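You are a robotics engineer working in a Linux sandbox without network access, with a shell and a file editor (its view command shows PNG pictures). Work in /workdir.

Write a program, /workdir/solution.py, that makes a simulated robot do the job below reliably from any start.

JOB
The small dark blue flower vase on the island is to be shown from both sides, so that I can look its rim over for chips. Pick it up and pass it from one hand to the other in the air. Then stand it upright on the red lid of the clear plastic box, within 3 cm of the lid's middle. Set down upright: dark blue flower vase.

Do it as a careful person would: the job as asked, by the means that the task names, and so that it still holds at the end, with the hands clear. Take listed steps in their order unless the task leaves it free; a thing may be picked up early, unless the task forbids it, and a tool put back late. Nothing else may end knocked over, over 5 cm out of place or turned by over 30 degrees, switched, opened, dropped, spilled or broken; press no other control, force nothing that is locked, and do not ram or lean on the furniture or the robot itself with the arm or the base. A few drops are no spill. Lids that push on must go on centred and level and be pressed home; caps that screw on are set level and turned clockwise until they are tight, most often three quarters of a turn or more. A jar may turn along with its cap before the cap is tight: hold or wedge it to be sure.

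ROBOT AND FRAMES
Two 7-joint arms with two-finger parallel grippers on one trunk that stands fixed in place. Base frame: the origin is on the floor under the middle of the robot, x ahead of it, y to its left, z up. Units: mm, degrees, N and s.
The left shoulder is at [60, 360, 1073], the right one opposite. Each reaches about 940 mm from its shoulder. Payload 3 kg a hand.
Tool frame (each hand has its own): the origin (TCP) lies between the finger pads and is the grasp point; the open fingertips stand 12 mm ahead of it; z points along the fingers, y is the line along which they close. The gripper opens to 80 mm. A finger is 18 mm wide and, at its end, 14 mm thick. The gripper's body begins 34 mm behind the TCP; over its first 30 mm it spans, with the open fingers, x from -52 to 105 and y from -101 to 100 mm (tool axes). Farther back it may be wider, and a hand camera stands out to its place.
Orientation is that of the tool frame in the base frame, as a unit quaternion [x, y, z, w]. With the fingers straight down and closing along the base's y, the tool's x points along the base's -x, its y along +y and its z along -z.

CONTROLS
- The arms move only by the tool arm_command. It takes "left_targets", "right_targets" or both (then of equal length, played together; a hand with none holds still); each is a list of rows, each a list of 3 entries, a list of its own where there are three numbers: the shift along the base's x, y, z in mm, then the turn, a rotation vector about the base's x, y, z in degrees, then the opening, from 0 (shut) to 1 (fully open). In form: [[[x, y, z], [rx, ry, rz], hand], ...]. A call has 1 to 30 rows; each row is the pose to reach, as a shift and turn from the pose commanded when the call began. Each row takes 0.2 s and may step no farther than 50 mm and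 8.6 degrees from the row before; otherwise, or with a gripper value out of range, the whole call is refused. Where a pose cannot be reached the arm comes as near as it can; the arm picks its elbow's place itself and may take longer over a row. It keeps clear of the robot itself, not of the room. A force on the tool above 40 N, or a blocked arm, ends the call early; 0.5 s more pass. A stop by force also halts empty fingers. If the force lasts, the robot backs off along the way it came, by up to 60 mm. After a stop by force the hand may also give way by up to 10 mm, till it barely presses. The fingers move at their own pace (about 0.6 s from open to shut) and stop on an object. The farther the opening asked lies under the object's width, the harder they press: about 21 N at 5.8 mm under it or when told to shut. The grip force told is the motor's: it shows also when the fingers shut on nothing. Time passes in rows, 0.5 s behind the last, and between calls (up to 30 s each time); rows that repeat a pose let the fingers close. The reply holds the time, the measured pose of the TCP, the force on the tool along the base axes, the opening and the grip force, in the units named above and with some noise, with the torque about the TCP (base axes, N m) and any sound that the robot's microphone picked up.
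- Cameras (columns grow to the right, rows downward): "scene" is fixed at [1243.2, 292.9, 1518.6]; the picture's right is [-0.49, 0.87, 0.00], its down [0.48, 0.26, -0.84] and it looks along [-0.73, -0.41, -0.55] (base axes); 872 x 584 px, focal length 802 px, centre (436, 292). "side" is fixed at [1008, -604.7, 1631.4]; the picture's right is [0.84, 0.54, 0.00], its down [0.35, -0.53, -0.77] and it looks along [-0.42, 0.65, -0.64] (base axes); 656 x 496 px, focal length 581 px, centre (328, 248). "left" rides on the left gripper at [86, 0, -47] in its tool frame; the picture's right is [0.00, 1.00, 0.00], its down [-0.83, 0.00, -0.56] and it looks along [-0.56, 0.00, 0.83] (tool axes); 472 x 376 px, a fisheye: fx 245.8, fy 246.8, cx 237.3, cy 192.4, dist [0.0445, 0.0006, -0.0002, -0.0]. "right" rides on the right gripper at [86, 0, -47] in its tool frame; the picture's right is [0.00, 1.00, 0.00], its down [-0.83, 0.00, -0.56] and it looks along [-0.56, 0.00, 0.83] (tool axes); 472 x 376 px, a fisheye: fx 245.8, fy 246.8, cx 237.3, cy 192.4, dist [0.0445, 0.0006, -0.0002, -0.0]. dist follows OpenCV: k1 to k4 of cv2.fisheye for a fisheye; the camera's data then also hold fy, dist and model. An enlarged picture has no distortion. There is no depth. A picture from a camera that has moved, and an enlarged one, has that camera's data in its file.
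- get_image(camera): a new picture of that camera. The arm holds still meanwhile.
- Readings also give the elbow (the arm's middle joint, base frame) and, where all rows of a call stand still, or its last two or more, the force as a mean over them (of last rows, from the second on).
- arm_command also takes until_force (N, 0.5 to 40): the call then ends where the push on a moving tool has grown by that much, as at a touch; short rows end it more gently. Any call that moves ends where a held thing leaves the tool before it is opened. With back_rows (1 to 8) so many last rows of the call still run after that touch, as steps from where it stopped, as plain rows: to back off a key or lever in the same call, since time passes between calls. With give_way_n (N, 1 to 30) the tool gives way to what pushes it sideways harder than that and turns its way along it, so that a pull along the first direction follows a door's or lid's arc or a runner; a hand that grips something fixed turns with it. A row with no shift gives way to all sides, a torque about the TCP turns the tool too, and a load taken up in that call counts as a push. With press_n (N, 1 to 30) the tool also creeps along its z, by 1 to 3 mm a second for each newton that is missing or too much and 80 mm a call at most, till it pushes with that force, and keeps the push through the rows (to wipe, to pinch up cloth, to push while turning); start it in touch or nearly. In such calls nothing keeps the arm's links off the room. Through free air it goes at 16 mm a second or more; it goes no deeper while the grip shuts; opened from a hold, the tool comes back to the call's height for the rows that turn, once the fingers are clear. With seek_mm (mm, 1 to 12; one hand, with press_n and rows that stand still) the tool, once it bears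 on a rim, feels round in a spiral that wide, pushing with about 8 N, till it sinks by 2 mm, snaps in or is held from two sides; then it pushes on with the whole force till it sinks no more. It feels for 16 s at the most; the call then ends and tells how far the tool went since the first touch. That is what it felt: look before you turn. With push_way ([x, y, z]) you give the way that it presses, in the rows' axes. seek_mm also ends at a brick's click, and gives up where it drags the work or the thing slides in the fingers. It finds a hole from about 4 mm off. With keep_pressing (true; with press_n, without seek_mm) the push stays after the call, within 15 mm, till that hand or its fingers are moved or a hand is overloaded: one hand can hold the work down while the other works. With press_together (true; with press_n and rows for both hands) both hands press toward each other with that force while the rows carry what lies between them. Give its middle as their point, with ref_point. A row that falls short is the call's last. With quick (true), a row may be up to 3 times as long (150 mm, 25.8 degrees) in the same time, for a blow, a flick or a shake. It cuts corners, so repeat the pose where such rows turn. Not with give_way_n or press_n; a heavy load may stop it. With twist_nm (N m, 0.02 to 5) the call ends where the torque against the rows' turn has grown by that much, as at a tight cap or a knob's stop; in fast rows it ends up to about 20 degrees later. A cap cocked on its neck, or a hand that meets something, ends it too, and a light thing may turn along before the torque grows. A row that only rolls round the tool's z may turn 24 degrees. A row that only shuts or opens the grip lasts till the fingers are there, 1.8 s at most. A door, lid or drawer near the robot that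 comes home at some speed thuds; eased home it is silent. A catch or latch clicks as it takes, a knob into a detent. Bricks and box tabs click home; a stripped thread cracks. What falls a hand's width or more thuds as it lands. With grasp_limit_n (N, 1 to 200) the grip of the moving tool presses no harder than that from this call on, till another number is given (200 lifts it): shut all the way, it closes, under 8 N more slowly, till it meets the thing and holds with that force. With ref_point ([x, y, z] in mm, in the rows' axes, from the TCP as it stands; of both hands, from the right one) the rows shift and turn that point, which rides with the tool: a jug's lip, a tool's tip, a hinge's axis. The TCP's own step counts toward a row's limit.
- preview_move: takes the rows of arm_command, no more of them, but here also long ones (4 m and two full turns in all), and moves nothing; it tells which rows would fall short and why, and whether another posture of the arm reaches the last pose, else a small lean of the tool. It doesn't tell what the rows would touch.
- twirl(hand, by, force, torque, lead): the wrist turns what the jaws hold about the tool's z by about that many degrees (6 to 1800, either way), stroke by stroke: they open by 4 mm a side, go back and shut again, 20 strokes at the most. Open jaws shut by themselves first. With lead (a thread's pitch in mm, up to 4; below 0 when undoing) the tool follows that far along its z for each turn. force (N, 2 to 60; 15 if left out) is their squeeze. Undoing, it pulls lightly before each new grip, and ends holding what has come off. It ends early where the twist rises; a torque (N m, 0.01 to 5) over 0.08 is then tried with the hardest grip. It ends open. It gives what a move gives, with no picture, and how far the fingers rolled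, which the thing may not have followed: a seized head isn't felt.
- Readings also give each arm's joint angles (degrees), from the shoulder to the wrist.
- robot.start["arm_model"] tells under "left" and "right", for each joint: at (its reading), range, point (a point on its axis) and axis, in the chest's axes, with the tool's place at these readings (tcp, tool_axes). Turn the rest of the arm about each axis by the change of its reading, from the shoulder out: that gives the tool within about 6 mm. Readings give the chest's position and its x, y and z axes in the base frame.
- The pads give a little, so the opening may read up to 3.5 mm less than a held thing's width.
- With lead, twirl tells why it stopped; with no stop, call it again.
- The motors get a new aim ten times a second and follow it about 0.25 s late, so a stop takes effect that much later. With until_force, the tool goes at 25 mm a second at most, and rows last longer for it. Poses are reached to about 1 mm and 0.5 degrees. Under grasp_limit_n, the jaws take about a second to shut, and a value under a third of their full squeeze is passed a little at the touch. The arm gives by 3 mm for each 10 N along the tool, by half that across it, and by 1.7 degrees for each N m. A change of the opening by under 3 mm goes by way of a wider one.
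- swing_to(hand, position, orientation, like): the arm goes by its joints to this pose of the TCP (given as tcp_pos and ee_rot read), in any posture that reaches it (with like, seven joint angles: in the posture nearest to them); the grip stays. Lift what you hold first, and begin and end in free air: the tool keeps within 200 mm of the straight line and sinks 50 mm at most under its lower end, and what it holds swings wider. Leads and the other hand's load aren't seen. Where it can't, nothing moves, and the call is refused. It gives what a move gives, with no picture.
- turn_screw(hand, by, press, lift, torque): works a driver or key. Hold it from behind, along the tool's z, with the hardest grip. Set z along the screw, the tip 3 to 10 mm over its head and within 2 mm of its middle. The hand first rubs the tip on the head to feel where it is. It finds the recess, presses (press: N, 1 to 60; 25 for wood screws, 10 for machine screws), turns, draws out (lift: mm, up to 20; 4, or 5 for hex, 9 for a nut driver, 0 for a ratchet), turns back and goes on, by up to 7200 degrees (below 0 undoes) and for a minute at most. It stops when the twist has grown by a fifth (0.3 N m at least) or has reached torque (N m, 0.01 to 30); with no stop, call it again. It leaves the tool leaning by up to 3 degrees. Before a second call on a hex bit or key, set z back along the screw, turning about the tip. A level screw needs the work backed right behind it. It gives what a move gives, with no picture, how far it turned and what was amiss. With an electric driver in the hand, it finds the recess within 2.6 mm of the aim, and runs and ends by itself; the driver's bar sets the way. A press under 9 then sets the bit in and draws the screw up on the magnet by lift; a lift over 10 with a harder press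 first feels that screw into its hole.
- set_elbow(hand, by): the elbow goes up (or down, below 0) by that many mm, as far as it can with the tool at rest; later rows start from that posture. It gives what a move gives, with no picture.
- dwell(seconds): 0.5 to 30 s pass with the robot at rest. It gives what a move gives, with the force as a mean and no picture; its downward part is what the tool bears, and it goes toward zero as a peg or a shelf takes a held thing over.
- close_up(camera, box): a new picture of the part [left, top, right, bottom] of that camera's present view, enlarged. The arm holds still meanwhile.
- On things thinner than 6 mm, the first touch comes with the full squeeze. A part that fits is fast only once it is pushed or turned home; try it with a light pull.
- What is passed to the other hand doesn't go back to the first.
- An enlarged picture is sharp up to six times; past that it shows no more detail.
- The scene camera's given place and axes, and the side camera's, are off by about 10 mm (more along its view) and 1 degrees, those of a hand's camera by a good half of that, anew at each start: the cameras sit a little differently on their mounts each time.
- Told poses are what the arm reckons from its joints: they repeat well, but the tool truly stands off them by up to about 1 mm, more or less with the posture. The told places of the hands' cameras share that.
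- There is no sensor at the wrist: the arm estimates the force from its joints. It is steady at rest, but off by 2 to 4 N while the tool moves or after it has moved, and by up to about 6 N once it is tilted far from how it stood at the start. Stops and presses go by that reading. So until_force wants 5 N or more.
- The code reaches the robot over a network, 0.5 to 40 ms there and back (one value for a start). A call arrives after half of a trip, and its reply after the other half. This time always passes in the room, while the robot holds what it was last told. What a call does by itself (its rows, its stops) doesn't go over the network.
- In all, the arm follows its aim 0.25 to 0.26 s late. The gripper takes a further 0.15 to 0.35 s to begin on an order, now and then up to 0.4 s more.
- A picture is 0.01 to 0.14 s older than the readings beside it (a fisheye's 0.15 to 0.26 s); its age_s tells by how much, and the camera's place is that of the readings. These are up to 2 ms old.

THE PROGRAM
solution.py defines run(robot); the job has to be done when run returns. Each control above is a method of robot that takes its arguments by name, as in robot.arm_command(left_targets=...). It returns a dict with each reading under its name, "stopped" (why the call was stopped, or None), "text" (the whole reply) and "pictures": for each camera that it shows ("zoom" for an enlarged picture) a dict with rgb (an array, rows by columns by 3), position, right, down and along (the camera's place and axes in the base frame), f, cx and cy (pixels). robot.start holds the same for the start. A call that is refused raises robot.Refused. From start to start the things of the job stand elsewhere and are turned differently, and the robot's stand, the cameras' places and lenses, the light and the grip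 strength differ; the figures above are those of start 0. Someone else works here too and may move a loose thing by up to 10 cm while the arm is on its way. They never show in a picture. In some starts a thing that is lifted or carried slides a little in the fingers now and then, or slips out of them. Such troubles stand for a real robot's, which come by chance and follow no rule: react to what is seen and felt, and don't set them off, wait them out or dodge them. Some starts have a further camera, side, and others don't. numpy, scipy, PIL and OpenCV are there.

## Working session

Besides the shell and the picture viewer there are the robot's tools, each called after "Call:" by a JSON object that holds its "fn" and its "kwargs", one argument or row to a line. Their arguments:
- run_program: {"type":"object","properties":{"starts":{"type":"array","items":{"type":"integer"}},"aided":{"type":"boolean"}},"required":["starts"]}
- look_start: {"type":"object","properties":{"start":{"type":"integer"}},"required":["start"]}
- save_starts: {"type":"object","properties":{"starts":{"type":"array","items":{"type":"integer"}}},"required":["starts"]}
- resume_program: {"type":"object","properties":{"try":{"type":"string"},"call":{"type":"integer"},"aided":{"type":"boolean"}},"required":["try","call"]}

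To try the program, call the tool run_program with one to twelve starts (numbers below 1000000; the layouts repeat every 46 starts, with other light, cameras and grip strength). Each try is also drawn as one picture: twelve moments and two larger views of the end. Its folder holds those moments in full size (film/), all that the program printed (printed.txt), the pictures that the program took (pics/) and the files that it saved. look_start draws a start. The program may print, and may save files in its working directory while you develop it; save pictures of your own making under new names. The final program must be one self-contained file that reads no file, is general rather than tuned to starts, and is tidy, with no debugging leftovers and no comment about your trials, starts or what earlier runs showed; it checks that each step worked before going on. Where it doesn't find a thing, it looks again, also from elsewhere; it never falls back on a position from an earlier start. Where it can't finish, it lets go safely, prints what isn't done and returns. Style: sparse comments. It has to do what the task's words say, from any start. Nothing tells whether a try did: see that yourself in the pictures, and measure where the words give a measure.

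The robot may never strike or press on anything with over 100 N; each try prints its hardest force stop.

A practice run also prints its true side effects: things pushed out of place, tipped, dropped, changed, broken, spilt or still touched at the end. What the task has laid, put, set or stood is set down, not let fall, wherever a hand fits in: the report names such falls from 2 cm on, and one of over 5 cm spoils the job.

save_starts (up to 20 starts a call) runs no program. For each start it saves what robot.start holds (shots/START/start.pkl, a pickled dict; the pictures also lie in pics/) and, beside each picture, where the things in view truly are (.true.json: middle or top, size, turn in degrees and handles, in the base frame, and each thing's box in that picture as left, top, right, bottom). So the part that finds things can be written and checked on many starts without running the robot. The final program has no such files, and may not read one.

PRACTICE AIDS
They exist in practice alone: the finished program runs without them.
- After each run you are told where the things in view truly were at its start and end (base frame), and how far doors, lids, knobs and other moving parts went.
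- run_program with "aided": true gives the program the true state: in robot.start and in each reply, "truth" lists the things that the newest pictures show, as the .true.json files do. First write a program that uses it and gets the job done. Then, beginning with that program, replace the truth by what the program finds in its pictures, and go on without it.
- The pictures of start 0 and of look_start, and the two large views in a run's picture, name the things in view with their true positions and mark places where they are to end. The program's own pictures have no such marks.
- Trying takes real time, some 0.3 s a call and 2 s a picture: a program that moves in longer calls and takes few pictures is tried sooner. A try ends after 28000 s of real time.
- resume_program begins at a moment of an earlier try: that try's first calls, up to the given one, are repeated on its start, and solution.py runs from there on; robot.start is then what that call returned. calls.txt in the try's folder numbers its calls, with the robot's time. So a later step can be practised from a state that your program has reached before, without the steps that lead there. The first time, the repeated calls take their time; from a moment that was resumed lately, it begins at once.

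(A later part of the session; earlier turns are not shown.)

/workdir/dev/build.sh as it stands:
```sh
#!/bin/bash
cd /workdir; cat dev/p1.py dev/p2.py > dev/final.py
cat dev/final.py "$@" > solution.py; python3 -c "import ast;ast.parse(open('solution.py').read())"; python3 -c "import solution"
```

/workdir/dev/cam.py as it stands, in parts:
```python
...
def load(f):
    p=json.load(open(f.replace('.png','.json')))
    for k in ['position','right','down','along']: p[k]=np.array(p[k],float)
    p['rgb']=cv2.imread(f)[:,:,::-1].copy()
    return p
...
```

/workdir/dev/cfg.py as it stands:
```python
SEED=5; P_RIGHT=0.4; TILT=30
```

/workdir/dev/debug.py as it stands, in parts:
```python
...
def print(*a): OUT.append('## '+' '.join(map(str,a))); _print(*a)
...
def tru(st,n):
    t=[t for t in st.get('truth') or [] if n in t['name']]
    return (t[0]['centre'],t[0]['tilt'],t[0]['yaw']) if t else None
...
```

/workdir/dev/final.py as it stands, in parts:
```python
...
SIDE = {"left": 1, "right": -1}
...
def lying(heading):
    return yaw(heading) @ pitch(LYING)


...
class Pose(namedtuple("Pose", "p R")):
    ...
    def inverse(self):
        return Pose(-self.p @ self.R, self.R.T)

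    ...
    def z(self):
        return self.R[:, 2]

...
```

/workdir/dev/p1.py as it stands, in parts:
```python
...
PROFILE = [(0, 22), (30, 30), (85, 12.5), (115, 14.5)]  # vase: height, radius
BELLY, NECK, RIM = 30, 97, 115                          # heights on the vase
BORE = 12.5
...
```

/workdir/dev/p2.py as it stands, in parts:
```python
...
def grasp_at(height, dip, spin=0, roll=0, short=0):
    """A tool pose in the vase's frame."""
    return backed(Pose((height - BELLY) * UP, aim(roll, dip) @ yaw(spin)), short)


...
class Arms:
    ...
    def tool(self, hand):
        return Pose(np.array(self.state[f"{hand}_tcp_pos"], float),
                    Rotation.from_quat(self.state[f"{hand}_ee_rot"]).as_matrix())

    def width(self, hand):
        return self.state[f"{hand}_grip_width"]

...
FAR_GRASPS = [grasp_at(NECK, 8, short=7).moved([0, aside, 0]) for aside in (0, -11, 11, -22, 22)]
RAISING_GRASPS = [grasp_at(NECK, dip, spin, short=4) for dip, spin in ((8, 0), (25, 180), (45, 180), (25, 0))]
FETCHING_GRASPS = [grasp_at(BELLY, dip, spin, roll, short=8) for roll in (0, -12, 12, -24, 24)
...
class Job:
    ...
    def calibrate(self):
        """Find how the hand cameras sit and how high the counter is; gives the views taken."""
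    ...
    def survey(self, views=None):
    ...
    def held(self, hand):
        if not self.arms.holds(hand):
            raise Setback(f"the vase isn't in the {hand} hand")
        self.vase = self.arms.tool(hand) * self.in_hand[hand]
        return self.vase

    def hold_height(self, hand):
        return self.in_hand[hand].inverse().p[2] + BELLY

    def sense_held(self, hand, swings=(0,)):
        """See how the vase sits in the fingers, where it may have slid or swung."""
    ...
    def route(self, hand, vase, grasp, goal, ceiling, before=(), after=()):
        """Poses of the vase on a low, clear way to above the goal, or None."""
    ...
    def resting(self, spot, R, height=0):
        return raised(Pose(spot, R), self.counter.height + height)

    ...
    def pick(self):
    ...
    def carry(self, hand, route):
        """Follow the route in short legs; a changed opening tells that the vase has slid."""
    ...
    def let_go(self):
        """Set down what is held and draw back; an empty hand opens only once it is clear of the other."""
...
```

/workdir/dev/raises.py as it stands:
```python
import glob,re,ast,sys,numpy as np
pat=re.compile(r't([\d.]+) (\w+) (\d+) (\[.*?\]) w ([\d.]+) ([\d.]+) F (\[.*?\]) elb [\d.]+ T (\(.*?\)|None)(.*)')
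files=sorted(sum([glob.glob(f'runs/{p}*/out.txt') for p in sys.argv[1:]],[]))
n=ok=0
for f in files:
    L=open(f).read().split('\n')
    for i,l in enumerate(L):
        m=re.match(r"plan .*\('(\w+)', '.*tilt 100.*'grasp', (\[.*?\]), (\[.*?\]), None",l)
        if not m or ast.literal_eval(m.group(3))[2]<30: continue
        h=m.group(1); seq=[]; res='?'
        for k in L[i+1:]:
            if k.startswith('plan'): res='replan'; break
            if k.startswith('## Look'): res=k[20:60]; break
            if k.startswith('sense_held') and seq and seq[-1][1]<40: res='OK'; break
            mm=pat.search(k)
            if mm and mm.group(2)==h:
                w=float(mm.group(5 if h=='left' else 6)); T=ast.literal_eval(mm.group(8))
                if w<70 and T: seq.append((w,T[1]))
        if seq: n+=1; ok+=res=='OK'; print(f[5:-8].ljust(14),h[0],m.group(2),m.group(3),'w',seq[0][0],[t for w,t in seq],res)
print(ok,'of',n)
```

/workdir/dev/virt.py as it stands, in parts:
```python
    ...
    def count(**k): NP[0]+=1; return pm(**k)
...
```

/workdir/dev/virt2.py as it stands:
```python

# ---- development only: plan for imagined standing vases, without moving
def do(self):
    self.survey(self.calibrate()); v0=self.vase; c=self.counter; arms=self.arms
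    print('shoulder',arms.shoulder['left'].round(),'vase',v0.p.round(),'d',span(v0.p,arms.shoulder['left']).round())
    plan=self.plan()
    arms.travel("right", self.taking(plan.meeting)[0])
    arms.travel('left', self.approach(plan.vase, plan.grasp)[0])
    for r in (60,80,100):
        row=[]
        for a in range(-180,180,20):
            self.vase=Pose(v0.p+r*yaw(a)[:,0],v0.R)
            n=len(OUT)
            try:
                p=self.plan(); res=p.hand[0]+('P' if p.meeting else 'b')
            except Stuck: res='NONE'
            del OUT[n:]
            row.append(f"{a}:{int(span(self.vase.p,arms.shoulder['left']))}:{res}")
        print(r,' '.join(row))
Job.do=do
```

```bash
cd /workdir; cp dev/p2.py dev/p2_v6.py; cat > dev/tipper.py <<'E'

# ---- development only: lay the vase down and stand it up again with several holds
VARIANTS=[(91,0),(86,0),(91,4),(97,0),(91,0),(86,0)]
def lay(self,hand):
    arms=self.arms; vase=self.held(hand); t=arms.tool(hand)
    now=np.degrees(np.arctan2(t.z[1],t.z[0]))
    spot=np.array([770,200*SIDE[hand]+60,0.])
    for a in (0,-30,30,-60,60):
        r=self.route(hand,vase,self.in_hand[hand].inverse(),self.resting(spot,lying(now+a)),135)
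        if r: return self.carry(hand,r)
def do(self):
    self.survey(self.calibrate()); arms=self.arms; todo=list(VARIANTS)
    for _ in range(12):
        if not todo: return
        try:
            if self.vase.tilt>45:
                h,s=todo[0]
                RAISING_GRASPS[:]=[grasp_at(h,dip,spin,short=s) for dip,spin in ((8,0),(25,180),(45,180),(25,0))]
                plan=self.pick()
                if plan.grasp.p[2]>30:
                    todo.pop(0); print('VARIANT',h,s,'w',arms.width(plan.hand))
                    self.carry(plan.hand,plan.route); self.sense_held(plan.hand,swings=range(-40,41,10))
                    print('   raised',tru(arms.state,'vase'),'h %.0f'%self.hold_height(plan.hand),'w',arms.width(plan.hand))
                    if todo: self.carry(plan.hand,plan.route[::-1])
                else: self.carry(plan.hand,plan.route)
            else:
                plan=self.pick(); self.carry(plan.hand,plan.route[:1]); lay(self,plan.hand)
        except Setback as e: print('   setback',e)
        self.let_go(); self.survey()
Job.do=do
E
dev/build.sh dev/debug.py dev/tipper.py
```

```text
(no output)
```

Call:
{"fn": "run_program", "kwargs": {
  "starts": [203,4605],
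  "aided": true
}}

```text
start 203: the program ran to its end; ended at 520 s after 453 calls; force stops 0; side effects: none; picture: runs/060_start203/film.png
truly, at the start (base frame, mm): dark blue bud vase middle [915.0, 100.0, 972.0], turned -90.0 degrees; lid middle [875.0, -150.0, 973.0], turned -90.0 degrees
truly, at the end (base frame, mm): dark blue bud vase middle [825.0, 262.0, 972.0], turned -121.0 degrees; lid middle [875.0, -150.0, 973.0], turned -90.0 degrees; food box middle [875.0, -150.0, 944.0], turned -90.0 degrees
truly, parts that move: island utensil drawer slides from 0 (shut) to 360 (open) mm: 0 at the start, 0 to 0 on the way, 0 at the end; island spoon drawer slides from 0 (shut) to 360 (open) mm: 0 at the start, 0 to 0 on the way, 0 at the end
VARIANT 91 0 w 26.4
   raised ([808.0, 248.0, 998.0], 0, -123.0) h 89 w 26.4
VARIANT 86 0 w 26.7
   raised ([809.0, 247.0, 993.0], 2, -122.0) h 86 w 26.7
VARIANT 91 4 w 26.4
   raised ([824.0, 263.0, 998.0], 0, -121.0) h 88 w 26.4
VARIANT 97 0 w 27.8
   raised ([826.0, 252.0, 1003.0], 15, -121.0) h 91 w 27.0
VARIANT 91 0 w 26.7
   raised ([824.0, 263.0, 997.0], 1, -122.0) h 90 w 26.7
VARIANT 86 0 w 26.7
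   raised ([824.0, 263.0, 994.0], 2, -121.0) h 86 w 26.7
Done: the vase went from hand to hand and stands on the lid.

start 4605: the program ran to its end; ended at 478 s after 411 calls; force stops 0; side effects: none; picture: runs/060_start4605/film.png
truly, at the start (base frame, mm): dark blue bud vase middle [760.0, 233.0, 972.0], turned -90.0 degrees; lid middle [720.0, -17.0, 973.0], turned -90.0 degrees
truly, at the end (base frame, mm): dark blue bud vase middle [799.0, 267.0, 972.0], turned -117.0 degrees; lid middle [719.0, -35.0, 973.0], turned -86.0 degrees; food box middle [719.0, -35.0, 944.0], turned -86.0 degrees; glass paperweight middle [950.0, 103.0, 954.0], turned -90.0 degrees
truly, parts that move: island utensil drawer slides from 0 (shut) to 360 (open) mm: 0 at the start, 0 to 0 on the way, 0 at the end; island spoon drawer slides from 0 (shut) to 360 (open) mm: 0 at the start, 0 to 0 on the way, 0 at the end
VARIANT 91 0 w 26.7
   raised ([793.0, 246.0, 998.0], 16, -131.0) h 88 w 26.7
VARIANT 86 0 w 27.9
   raised ([795.0, 247.0, 993.0], 11, -134.0) h 79 w 26.4
VARIANT 91 4 w 27.0
   raised ([795.0, 264.0, 999.0], 16, -120.0) h 88 w 26.7
VARIANT 97 0 w 27.3
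   raised ([794.0, 262.0, 1003.0], 17, -121.0) h 90 w 27.3
VARIANT 91 0 w 27.0
   raised ([794.0, 262.0, 999.0], 17, -121.0) h 87 w 26.7
VARIANT 86 0 w 28.2
   raised ([795.0, 280.0, 996.0], 14, -119.0) h 77 w 27.0
Done: the vase went from hand to hand and stands on the lid.
```

```bash
cd /workdir; grep -n "follow_lid\|^survey" runs/060_start4605/out.txt | sed -E 's/\(\(.*\)\), \[/[/' | cut -c1-130 | awk -F'\\(\\[' '{k=$NF} k!=l{print; l=k}'; python3 - <<'E'
import pickle
L=pickle.load(open('/workdir/runs/060_start4605/log.pkl','rb'))['log']
last=None
for name,c,pic,st in L:
    t=[(x['centre'],x['yaw']) for x in st.get('truth') or [] if x['name']=='lid']
    if t and t!=last: print(name,c,st['t'],t,st['left_tcp_pos'],st['right_tcp_pos']); last=t
E
```

```text
6:survey 7.8s [716.2, -16.9, 984.3], ([720.0, -17.0, 973.0], 0, -90.0))
136:survey 4.5s [715.7, -34.5, 984.6], ([719.0, -35.0, 973.0], 0, -86.0))
calibrate left 1.1 [([720.0, -17.0, 973.0], -90.0)] [566.5, 302.3, 1256.6] [455.9, -165.0, 1294.7]
survey left 145.7 [([719.0, -35.0, 973.0], -86.0)] [616.7, 488.9, 1227.4] [616.5, 29.3, 1227.0]
```

View /workdir/runs/060_start4605/film.png

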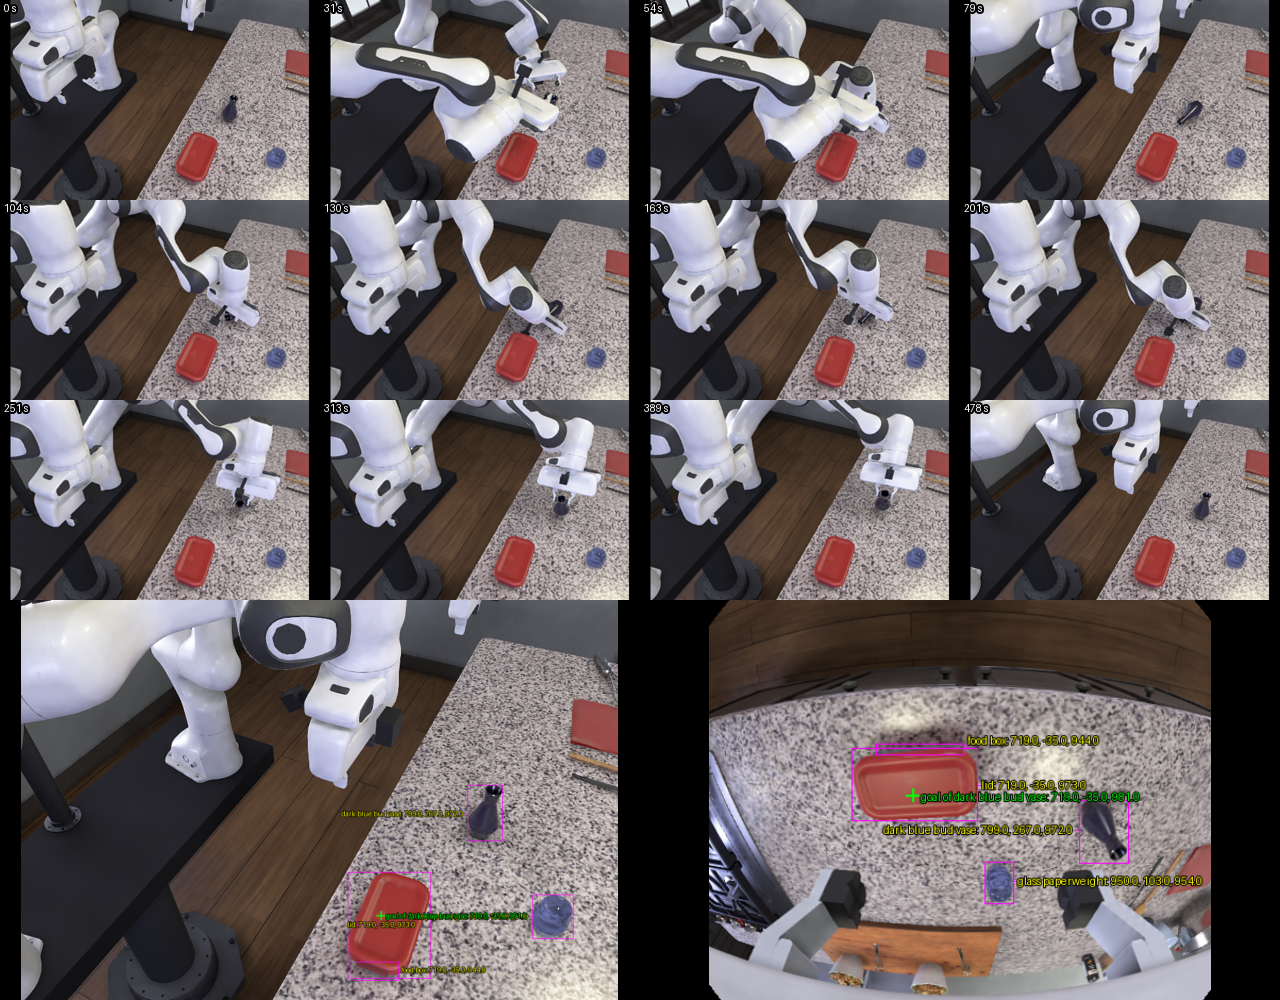

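```bash
cd /workdir; python3 - <<'E'
def rep(p,a,b):
    s=open(p).read(); assert s.count(a)==1,(s.count(a),a); open(p,'w').write(s.replace(a,b))
rep('dev/p1.py',"BELLY, NECK, RIM = 30, 97, 115                          # heights on the vase","BELLY, WAIST, NECK, RIM = 30, 90, 97, 115               # heights on the vase")
rep('dev/p2.py',"RAISING_GRASPS = [grasp_at(NECK, dip, spin, short=4) for dip, spin in ((8, 0), (25, 180), (45, 180), (25, 0))]",
 "RAISING_GRASPS = [grasp_at(WAIST, dip, spin, short=2)\n                  for dip, spin in ((8, 0), (25, 180), (45, 180), (25, 0))]")
E
echo "SEED=5; P_RIGHT=0.25; TILT=30" > dev/cfg.py; dev/build.sh dev/debug.py dev/cfg.py dev/drop.py
```

```text
(no output)
```

Call:
{"fn": "run_program", "kwargs": {
  "starts": [203,4605,4614,160,171,182,193,204],
  "aided": true
}}

```text
start 203: the program ran to its end; ended at 278 s after 241 calls; force stops 0; side effects: none; picture: runs/061_start203/film.png
truly, at the start (base frame, mm): dark blue bud vase middle [915.0, 100.0, 972.0], turned -90.0 degrees; lid middle [875.0, -150.0, 973.0], turned -90.0 degrees
truly, at the end (base frame, mm): dark blue bud vase middle [875.0, -154.0, 1036.0], turned -28.0 degrees; lid middle [875.0, -150.0, 973.0], turned -90.0 degrees; vent key middle [731.0, -552.0, 920.0], slid to -0.0 (shut 0.0, open 2.0); food box middle [875.0, -150.0, 944.0], turned -90.0 degrees
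truly, parts that move: island utensil drawer slides from 0 (shut) to 360 (open) mm: 0 at the start, 0 to 0 on the way, 0 at the end; island spoon drawer slides from 0 (shut) to 360 (open) mm: 0 at the start, 0 to 0 on the way, 0 at the end; vent key slides from 0 (shut) to 2 (open) mm: -0 at the start, -0 to -0 on the way, -0 at the end
Looking again, as the vase has slid to its rim.
DROP left 1 height 25
Looking again, as the left hand was stopped: the held thing left the tool.
Done: the vase went from hand to hand and stands on the lid.

start 4605: the program ran to its end; ended at 157 s after 138 calls; force stops 0; side effects: none; picture: runs/061_start4605/film.png
truly, at the start (base frame, mm): dark blue bud vase middle [760.0, 233.0, 972.0], turned -90.0 degrees; lid middle [720.0, -17.0, 973.0], turned -90.0 degrees
truly, at the end (base frame, mm): dark blue bud vase middle [719.0, -12.0, 1036.0], turned 122.0 degrees; lid middle [720.0, -17.0, 973.0], turned -90.0 degrees; food box middle [720.0, -17.0, 944.0], turned -90.0 degrees; vent key middle [681.0, -502.0, 920.0], slid to -0.0 (shut 0.0, open 2.0)
truly, parts that move: island utensil drawer slides from 0 (shut) to 360 (open) mm: 0 at the start, 0 to 0 on the way, 0 at the end; vent key slides from 0 (shut) to 2 (open) mm: -0 at the start, -0 to -0 on the way, -0 at the end
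DROP left 1 height 25
Looking again, as the left hand was stopped: the held thing left the tool.
Done: the vase went from hand to hand and stands on the lid.

start 4614: the program ran to its end; ended at 144 s after 117 calls; force stops 0; side effects: none; picture: runs/061_start4614/film.png
truly, at the start (base frame, mm): dark blue bud vase middle [760.0, 125.0, 972.0], turned -90.0 degrees; lid middle [720.0, -125.0, 973.0], turned -90.0 degrees; food box middle [720.0, -125.0, 944.0], turned -90.0 degrees
truly, at the end (base frame, mm): dark blue bud vase middle [720.0, -123.0, 1036.0], turned -126.0 degrees; lid middle [720.0, -125.0, 973.0], turned -90.0 degrees; food box middle [720.0, -125.0, 944.0], turned -90.0 degrees; vent key middle [681.0, -602.0, 920.0], slid to -0.0 (shut 0.0, open 2.0)
truly, parts that move: island utensil drawer slides from 0 (shut) to 360 (open) mm: 0 at the start, 0 to 0 on the way, 0 at the end; vent key slides from 0 (shut) to 2 (open) mm: -0 at the start, -0 to -0 on the way, -0 at the end
DROP left 0 height 24
Looking again, as the left hand was stopped: the held thing left the tool.
Done: the vase went from hand to hand and stands on the lid.

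start 160: the program ran to its end; ended at 160 s after 141 calls; force stops 0; side effects: none; picture: runs/061_start160/film.png
truly, at the start (base frame, mm): dark blue bud vase middle [760.0, 118.0, 972.0], turned -90.0 degrees; lid middle [720.0, -132.0, 973.0], turned -90.0 degrees; food box middle [720.0, -132.0, 944.0], turned -90.0 degrees
truly, at the end (base frame, mm): dark blue bud vase middle [720.0, -130.0, 1036.0], turned -139.0 degrees; lid middle [720.0, -132.0, 973.0], turned -90.0 degrees; food box middle [720.0, -132.0, 944.0], turned -90.0 degrees; vent key middle [681.0, -602.0, 920.0], slid to -0.0 (shut 0.0, open 2.0)
truly, parts that move: vent key slides from 0 (shut) to 2 (open) mm: -0 at the start, -0 to -0 on the way, -0 at the end; island utensil drawer slides from 0 (shut) to 360 (open) mm: 0 at the start, 0 to 0 on the way, 0 at the end
DROP left 1 height 27
Looking again, as the left hand was stopped: the held thing left the tool.
Done: the vase went from hand to hand and stands on the lid.

start 171: the program ran to its end; ended at 143 s after 118 calls; force stops 0; side effects: none; picture: runs/061_start171/film.png
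truly, at the start (base frame, mm): dark blue bud vase middle [860.0, 116.0, 972.0], turned -90.0 degrees; lid middle [820.0, -134.0, 973.0], turned -90.0 degrees; food box middle [820.0, -134.0, 944.0], turned -90.0 degrees; vent key middle [781.0, -502.0, 920.0], slid to -0.0 (shut 0.0, open 2.0)
truly, at the end (base frame, mm): dark blue bud vase middle [819.0, -136.0, 1036.0], turned -155.0 degrees; lid middle [820.0, -134.0, 973.0], turned -90.0 degrees; vent key middle [781.0, -502.0, 920.0], slid to -0.0 (shut 0.0, open 2.0); food box middle [820.0, -134.0, 944.0], turned -90.0 degrees
truly, parts that move: vent key slides from 0 (shut) to 2 (open) mm: -0 at the start, -0 to -0 on the way, -0 at the end; island utensil drawer slides from 0 (shut) to 360 (open) mm: 0 at the start, 0 to 0 on the way, 0 at the end; island spoon drawer slides from 0 (shut) to 360 (open) mm: 0 at the start, 0 to 0 on the way, 0 at the end
DROP left 1 height 25
Looking again, as the left hand was stopped: the held thing left the tool.
Done: the vase went from hand to hand and stands on the lid.

start 182: the program ran to its end; ended at 272 s after 243 calls; force stops 0; side effects: none; picture: runs/061_start182/film.png
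truly, at the start (base frame, mm): dark blue bud vase middle [760.0, 257.0, 972.0], turned -90.0 degrees; lid middle [720.0, 7.0, 973.0], turned -90.0 degrees; food box middle [720.0, 7.0, 944.0], turned -90.0 degrees
truly, at the end (base frame, mm): dark blue bud vase middle [718.0, 11.0, 1036.0], turned 96.0 degrees; lid middle [720.0, 7.0, 973.0], turned -90.0 degrees; food box middle [720.0, 7.0, 944.0], turned -90.0 degrees
truly, parts that move: island utensil drawer slides from 0 (shut) to 360 (open) mm: 0 at the start, 0 to 0 on the way, 0 at the end; island towel drawer slides from 0 (shut) to 360 (open) mm: -0 at the start, -0 to -0 on the way, -0 at the end
DROP left 1 height 25
Looking again, as the left hand was stopped: the held thing left the tool.
Done: the vase went from hand to hand and stands on the lid.

start 193: the program ran to its end; ended at 202 s after 174 calls; force stops 0; side effects: none; picture: runs/061_start193/film.png
truly, at the start (base frame, mm): dark blue bud vase middle [760.0, 102.0, 972.0], turned -90.0 degrees; lid middle [720.0, -148.0, 973.0], turned -90.0 degrees; food box middle [720.0, -148.0, 944.0], turned -90.0 degrees
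truly, at the end (base frame, mm): dark blue bud vase middle [722.0, -144.0, 1036.0], turned -24.0 degrees; lid middle [720.0, -148.0, 973.0], turned -90.0 degrees; food box middle [720.0, -148.0, 944.0], turned -90.0 degrees; vent key middle [681.0, -602.0, 920.0], slid to -0.0 (shut 0.0, open 2.0)
truly, parts that move: island utensil drawer slides from 0 (shut) to 360 (open) mm: 0 at the start, 0 to 0 on the way, 0 at the end; vent key slides from 0 (shut) to 2 (open) mm: -0 at the start, -0 to -0 on the way, -0 at the end
DROP left 0 height 25
Looking again, as the left hand was stopped: the held thing left the tool.
Done: the vase went from hand to hand and stands on the lid.

start 204: the program ran to its end; ended at 219 s after 178 calls; force stops 0; side effects: none; picture: runs/061_start204/film.png
truly, at the start (base frame, mm): dark blue bud vase middle [810.0, -22.0, 972.0], turned -90.0 degrees; lid middle [770.0, -272.0, 973.0], turned -90.0 degrees; food box middle [770.0, -272.0, 944.0], turned -90.0 degrees
truly, at the end (base frame, mm): dark blue bud vase middle [769.0, -271.0, 1036.0], turned -24.0 degrees; lid middle [770.0, -272.0, 973.0], turned -90.0 degrees; vent key middle [731.0, -552.0, 920.0], slid to -0.0 (shut 0.0, open 2.0); food box middle [770.0, -272.0, 944.0], turned -90.0 degrees
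truly, parts that move: vent key slides from 0 (shut) to 2 (open) mm: -0 at the start, -0 to -0 on the way, -0 at the end; island utensil drawer slides from 0 (shut) to 360 (open) mm: 0 at the start, 0 to 0 on the way, 0 at the end; island spoon drawer slides from 0 (shut) to 360 (open) mm: 0 at the start, 0 to 0 on the way, 0 at the end
DROP left 0 height 24
Looking again, as the left hand was stopped: the held thing left the tool.
Done: the vase went from hand to hand and stands on the lid.
```

```bash
cd /workdir; python3 dev/raises.py 061; grep -c SWING runs/058*/out.txt runs/061*/out.txt | grep -v ":0"; cat dev/p1_v5.py dev/p2_v5.py dev/debug.py dev/virt2.py > solution.py
```

```text
061_start182   l [0.99, 0.0, -0.14] [-2.0, 0.0, 60.0] w 29.3 [100, 98, 91, 78, 61, 42, 22, 1] OK
061_start193   l [0.99, 0.0, -0.14] [-2.0, 0.0, 60.0] w 26.2 [100, 100, 92, 79, 61, 42, 21, 1] OK
061_start203   l [0.99, 0.0, -0.14] [-2.0, 0.0, 60.0] w 26.4 [100, 87, 74, 56, 37, 18, 10] OK
061_start204   l [0.99, 0.0, -0.14] [-2.0, 0.0, 60.0] w 27.6 [100, 100, 89, 73, 54, 33, 12, 1] OK
4 of 4
```

Call:
{"fn": "run_program", "kwargs": {
  "starts": [203,87,201],
  "aided": true
}}

```text
start 203: the program ran to its end; ended at 45 s after 656 calls; force stops 0; side effects: none; picture: runs/062_start203/film.png
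truly, at the start (base frame, mm): dark blue bud vase middle [915.0, 100.0, 972.0], turned -90.0 degrees; lid middle [875.0, -150.0, 973.0], turned -90.0 degrees
truly, at the end (base frame, mm): dark blue bud vase middle [915.0, 100.0, 972.0], turned -90.0 degrees; lid middle [875.0, -150.0, 973.0], turned -90.0 degrees; food box middle [875.0, -150.0, 944.0], turned -90.0 degrees; island utensil drawer middle [854.0, 220.0, 755.0], slid to 0.0 (shut 0.0, open 360.0); glass paperweight middle [1105.0, -30.0, 954.0], turned -90.0 degrees
truly, parts that move: island utensil drawer slides from 0 (shut) to 360 (open) mm: 0 at the start, 0 to 0 on the way, 0 at the end
shoulder [  60.  360. 1073.] vase [913.  98. 945.] d 892.0
60 -180:835:lP -160:845:lP -140:861:lP -120:880:lP -100:901:lP -80:921:lP -60:937:lP -40:947:lb -20:952:lb 0:949:lb 20:940:lP 40:926:lP 60:907:lP 80:886:lP 100:866:lP 120:849:lP 140:837:lP 160:832:lP
80 -180:816:lP -160:829:lP -140:851:lP -120:877:lP -100:905:lP -80:931:lP -60:952:lb -40:966:NONE -20:972:NONE 0:969:NONE 20:957:NONE 40:938:lP 60:913:lP 80:886:lP 100:858:lP 120:835:lP 140:819:lP 160:812:lP
100 -180:797:lP -160:814:lP -140:842:lP -120:875:lP -100:910:lP -80:942:lb -60:967:NONE -40:985:NONE -20:992:NONE 0:988:NONE 20:973:NONE 40:950:lb 60:919:lP 80:885:lP 100:851:lP 120:821:lP 140:801:lP 160:792:lP
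Done: the vase went from hand to hand and stands on the lid.

start 87: the program ran to its end; ended at 43 s after 363 calls; force stops 0; side effects: none; picture: runs/062_start87/film.png
truly, at the start (base frame, mm): dark blue bud vase middle [860.0, -47.0, 972.0], turned -90.0 degrees; lid middle [820.0, -297.0, 973.0], turned -90.0 degrees; food box middle [820.0, -297.0, 944.0], turned -90.0 degrees
truly, at the end (base frame, mm): dark blue bud vase middle [860.0, -47.0, 972.0], turned -90.0 degrees; lid middle [820.0, -297.0, 973.0], turned -90.0 degrees; food box middle [820.0, -297.0, 944.0], turned -90.0 degrees; glass paperweight middle [1050.0, -177.0, 954.0], turned -90.0 degrees; island utensil drawer middle [904.0, 220.0, 755.0], slid to 0.0 (shut 0.0, open 360.0)
truly, parts that move: island utensil drawer slides from 0 (shut) to 360 (open) mm: 0 at the start, 0 to 0 on the way, 0 at the end
shoulder [  60.  360. 1073.] vase [856. -49. 945.] d 895.0
60 -180:842:lP -160:855:lP -140:873:lP -120:894:lP -100:914:lP -80:932:lP -60:946:rb -40:953:rb -20:954:rb 0:948:rb 20:936:lP 40:919:lP 60:899:lP 80:879:lP 100:860:lP 120:845:lP 140:836:lP 160:835:lP
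80 -180:824:lP -160:842:lP -140:867:lP -120:894:lP -100:921:lP -80:945:rb -60:963:rb -40:973:rb -20:974:rb 0:966:rb 20:951:rb 40:928:lP 60:902:lP 80:874:lP 100:849:lP 120:828:lP 140:817:lP 160:815:lP
100 -180:807:lP -160:830:lP -140:861:lP -120:895:lP -100:929:lP -80:958:rb -60:980:rb -40:992:rb -20:994:rb 0:985:rb 20:965:rb 40:938:lP 60:905:lP 80:870:lP 100:838:lP 120:812:lP 140:797:lP 160:795:lP
Done: the vase went from hand to hand and stands on the lid.

start 201: the program ran to its end; ended at 27 s after 179 calls; force stops 0; side effects: none; picture: runs/062_start201/film.png
truly, at the start (base frame, mm): dark blue bud vase middle [717.0, 50.0, 972.0], turned -90.0 degrees; lid middle [677.0, -200.0, 973.0], turned -90.0 degrees; food box middle [677.0, -200.0, 944.0], turned -90.0 degrees
truly, at the end (base frame, mm): dark blue bud vase middle [717.0, 50.0, 972.0], turned -90.0 degrees; lid middle [677.0, -200.0, 973.0], turned -90.0 degrees; food box middle [677.0, -200.0, 944.0], turned -90.0 degrees; glass paperweight middle [907.0, -80.0, 954.0], turned -90.0 degrees; island utensil drawer middle [804.0, 170.0, 755.0], slid to 0.0 (shut 0.0, open 360.0)
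truly, parts that move: vent key slides from 0 (shut) to 2 (open) mm: -0 at the start, -0 to -0 on the way, -0 at the end; island utensil drawer slides from 0 (shut) to 360 (open) mm: 0 at the start, 0 to 0 on the way, 0 at the end
shoulder [  60.  360. 1073.] vase [715.  49. 946.] d 725.0
60 -180:670:lP -160:683:lP -140:701:lP -120:722:lP -100:742:lP -80:760:lP -60:774:lP -40:782:lP -20:784:lP 0:779:lP 20:767:lP 40:751:lP 60:731:lP 80:711:lP 100:691:lP 120:676:lP 140:666:lP 160:664:lP
80 -180:653:lP -160:670:lP -140:695:lP -120:722:lP -100:749:lP -80:773:lP -60:791:lP -40:802:lP -20:804:lP 0:797:lP 20:782:lP 40:761:lP 60:735:lP 80:707:lP 100:681:lP 120:660:lP 140:647:lP 160:645:lP
100 -180:635:lP -160:658:lP -140:688:lP -120:723:lP -100:757:lP -80:786:lP -60:808:lP -40:821:lP -20:824:lP 0:816:lP 20:798:lP 40:771:lP 60:739:lP 80:704:lP 100:671:lP 120:644:lP 140:628:lP 160:625:lP
Done: the vase went from hand to hand and stands on the lid.
```

```bash
cd /workdir; dev/build.sh dev/debug.py dev/virt2.py
```

```text
(no output)
```

Call:
{"fn": "run_program", "kwargs": {
  "starts": [203,87,201],
  "aided": true
}}

```text
start 203: the program ran to its end; ended at 48 s after 656 calls; force stops 0; side effects: none; picture: runs/063_start203/film.png
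truly, at the start (base frame, mm): dark blue bud vase middle [915.0, 100.0, 972.0], turned -90.0 degrees; lid middle [875.0, -150.0, 973.0], turned -90.0 degrees
truly, at the end (base frame, mm): dark blue bud vase middle [915.0, 100.0, 972.0], turned -90.0 degrees; lid middle [875.0, -150.0, 973.0], turned -90.0 degrees; food box middle [875.0, -150.0, 944.0], turned -90.0 degrees; island utensil drawer middle [854.0, 220.0, 755.0], slid to 0.0 (shut 0.0, open 360.0); glass paperweight middle [1105.0, -30.0, 954.0], turned -90.0 degrees
truly, parts that move: island utensil drawer slides from 0 (shut) to 360 (open) mm: 0 at the start, 0 to 0 on the way, 0 at the end
shoulder [  60.  360. 1073.] vase [913.  98. 944.] d 892.0
60 -180:835:lP -160:845:lP -140:861:lP -120:880:lP -100:901:lP -80:921:lP -60:937:lP -40:947:lb -20:952:lb 0:949:lb 20:940:lP 40:926:lP 60:907:lP 80:886:lP 100:866:lP 120:849:lP 140:837:lP 160:832:lP
80 -180:816:lP -160:829:lP -140:851:lP -120:877:lP -100:905:lP -80:931:lP -60:952:lb -40:966:NONE -20:972:NONE 0:969:NONE 20:957:NONE 40:938:lP 60:913:lP 80:886:lP 100:858:lP 120:835:lP 140:819:lP 160:812:lP
100 -180:797:lP -160:814:lP -140:842:lP -120:875:lP -100:910:lP -80:942:lb -60:967:NONE -40:985:NONE -20:992:NONE 0:988:NONE 20:974:NONE 40:950:lb 60:919:lP 80:885:lP 100:851:lP 120:821:lP 140:801:lP 160:792:lP
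Done: the vase went from hand to hand and stands on the lid.

start 87: the program ran to its end; ended at 43 s after 363 calls; force stops 0; side effects: none; picture: runs/063_start87/film.png
truly, at the start (base frame, mm): dark blue bud vase middle [860.0, -47.0, 972.0], turned -90.0 degrees; lid middle [820.0, -297.0, 973.0], turned -90.0 degrees; food box middle [820.0, -297.0, 944.0], turned -90.0 degrees
truly, at the end (base frame, mm): dark blue bud vase middle [860.0, -47.0, 972.0], turned -90.0 degrees; lid middle [820.0, -297.0, 973.0], turned -90.0 degrees; food box middle [820.0, -297.0, 944.0], turned -90.0 degrees; glass paperweight middle [1050.0, -177.0, 954.0], turned -90.0 degrees; island utensil drawer middle [904.0, 220.0, 755.0], slid to 0.0 (shut 0.0, open 360.0)
truly, parts that move: island utensil drawer slides from 0 (shut) to 360 (open) mm: 0 at the start, 0 to 0 on the way, 0 at the end
shoulder [  60.  360. 1073.] vase [855. -51. 945.] d 895.0
60 -180:842:lP -160:855:lP -140:873:lP -120:894:lP -100:914:lP -80:932:lP -60:946:rb -40:953:rb -20:954:rb 0:948:rb 20:936:lP 40:919:lP 60:899:lP 80:879:lP 100:860:lP 120:845:lP 140:836:lP 160:835:lP
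80 -180:824:lP -160:842:lP -140:867:lP -120:894:lP -100:922:lP -80:945:rb -60:963:rb -40:973:rb -20:974:rb 0:966:rb 20:951:rb 40:928:lP 60:902:lP 80:874:lP 100:849:lP 120:828:lP 140:817:lP 160:815:lP
100 -180:807:lP -160:830:lP -140:861:lP -120:896:lP -100:929:lP -80:959:rb -60:980:rb -40:992:rb -20:994:rb 0:985:rb 20:965:rb 40:938:lP 60:905:lP 80:870:lP 100:838:lP 120:812:lP 140:797:lP 160:796:lP
Done: the vase went from hand to hand and stands on the lid.

start 201: the program ran to its end; ended at 29 s after 179 calls; force stops 0; side effects: none; picture: runs/063_start201/film.png
truly, at the start (base frame, mm): dark blue bud vase middle [717.0, 50.0, 972.0], turned -90.0 degrees; lid middle [677.0, -200.0, 973.0], turned -90.0 degrees; food box middle [677.0, -200.0, 944.0], turned -90.0 degrees
truly, at the end (base frame, mm): dark blue bud vase middle [717.0, 50.0, 972.0], turned -90.0 degrees; lid middle [677.0, -200.0, 973.0], turned -90.0 degrees; food box middle [677.0, -200.0, 944.0], turned -90.0 degrees; glass paperweight middle [907.0, -80.0, 954.0], turned -90.0 degrees; island utensil drawer middle [804.0, 170.0, 755.0], slid to 0.0 (shut 0.0, open 360.0)
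truly, parts that move: vent key slides from 0 (shut) to 2 (open) mm: -0 at the start, -0 to -0 on the way, -0 at the end; island utensil drawer slides from 0 (shut) to 360 (open) mm: 0 at the start, 0 to 0 on the way, 0 at the end
shoulder [  60.  360. 1073.] vase [714.  50. 946.] d 724.0
60 -180:670:lP -160:683:lP -140:700:lP -120:721:lP -100:742:lP -80:760:lP -60:773:lP -40:782:lP -20:783:lP 0:778:lP 20:767:lP 40:750:lP 60:731:lP 80:710:lP 100:690:lP 120:675:lP 140:665:lP 160:664:lP
80 -180:652:lP -160:670:lP -140:694:lP -120:721:lP -100:749:lP -80:772:lP -60:790:lP -40:801:lP -20:803:lP 0:796:lP 20:782:lP 40:760:lP 60:734:lP 80:706:lP 100:680:lP 120:659:lP 140:646:lP 160:644:lP
100 -180:634:lP -160:657:lP -140:688:lP -120:722:lP -100:756:lP -80:785:lP -60:808:lP -40:820:lP -20:823:lP 0:815:lP 20:797:lP 40:770:lP 60:738:lP 80:703:lP 100:670:lP 120:644:lP 140:627:lP 160:624:lP
Done: the vase went from hand to hand and stands on the lid.
```

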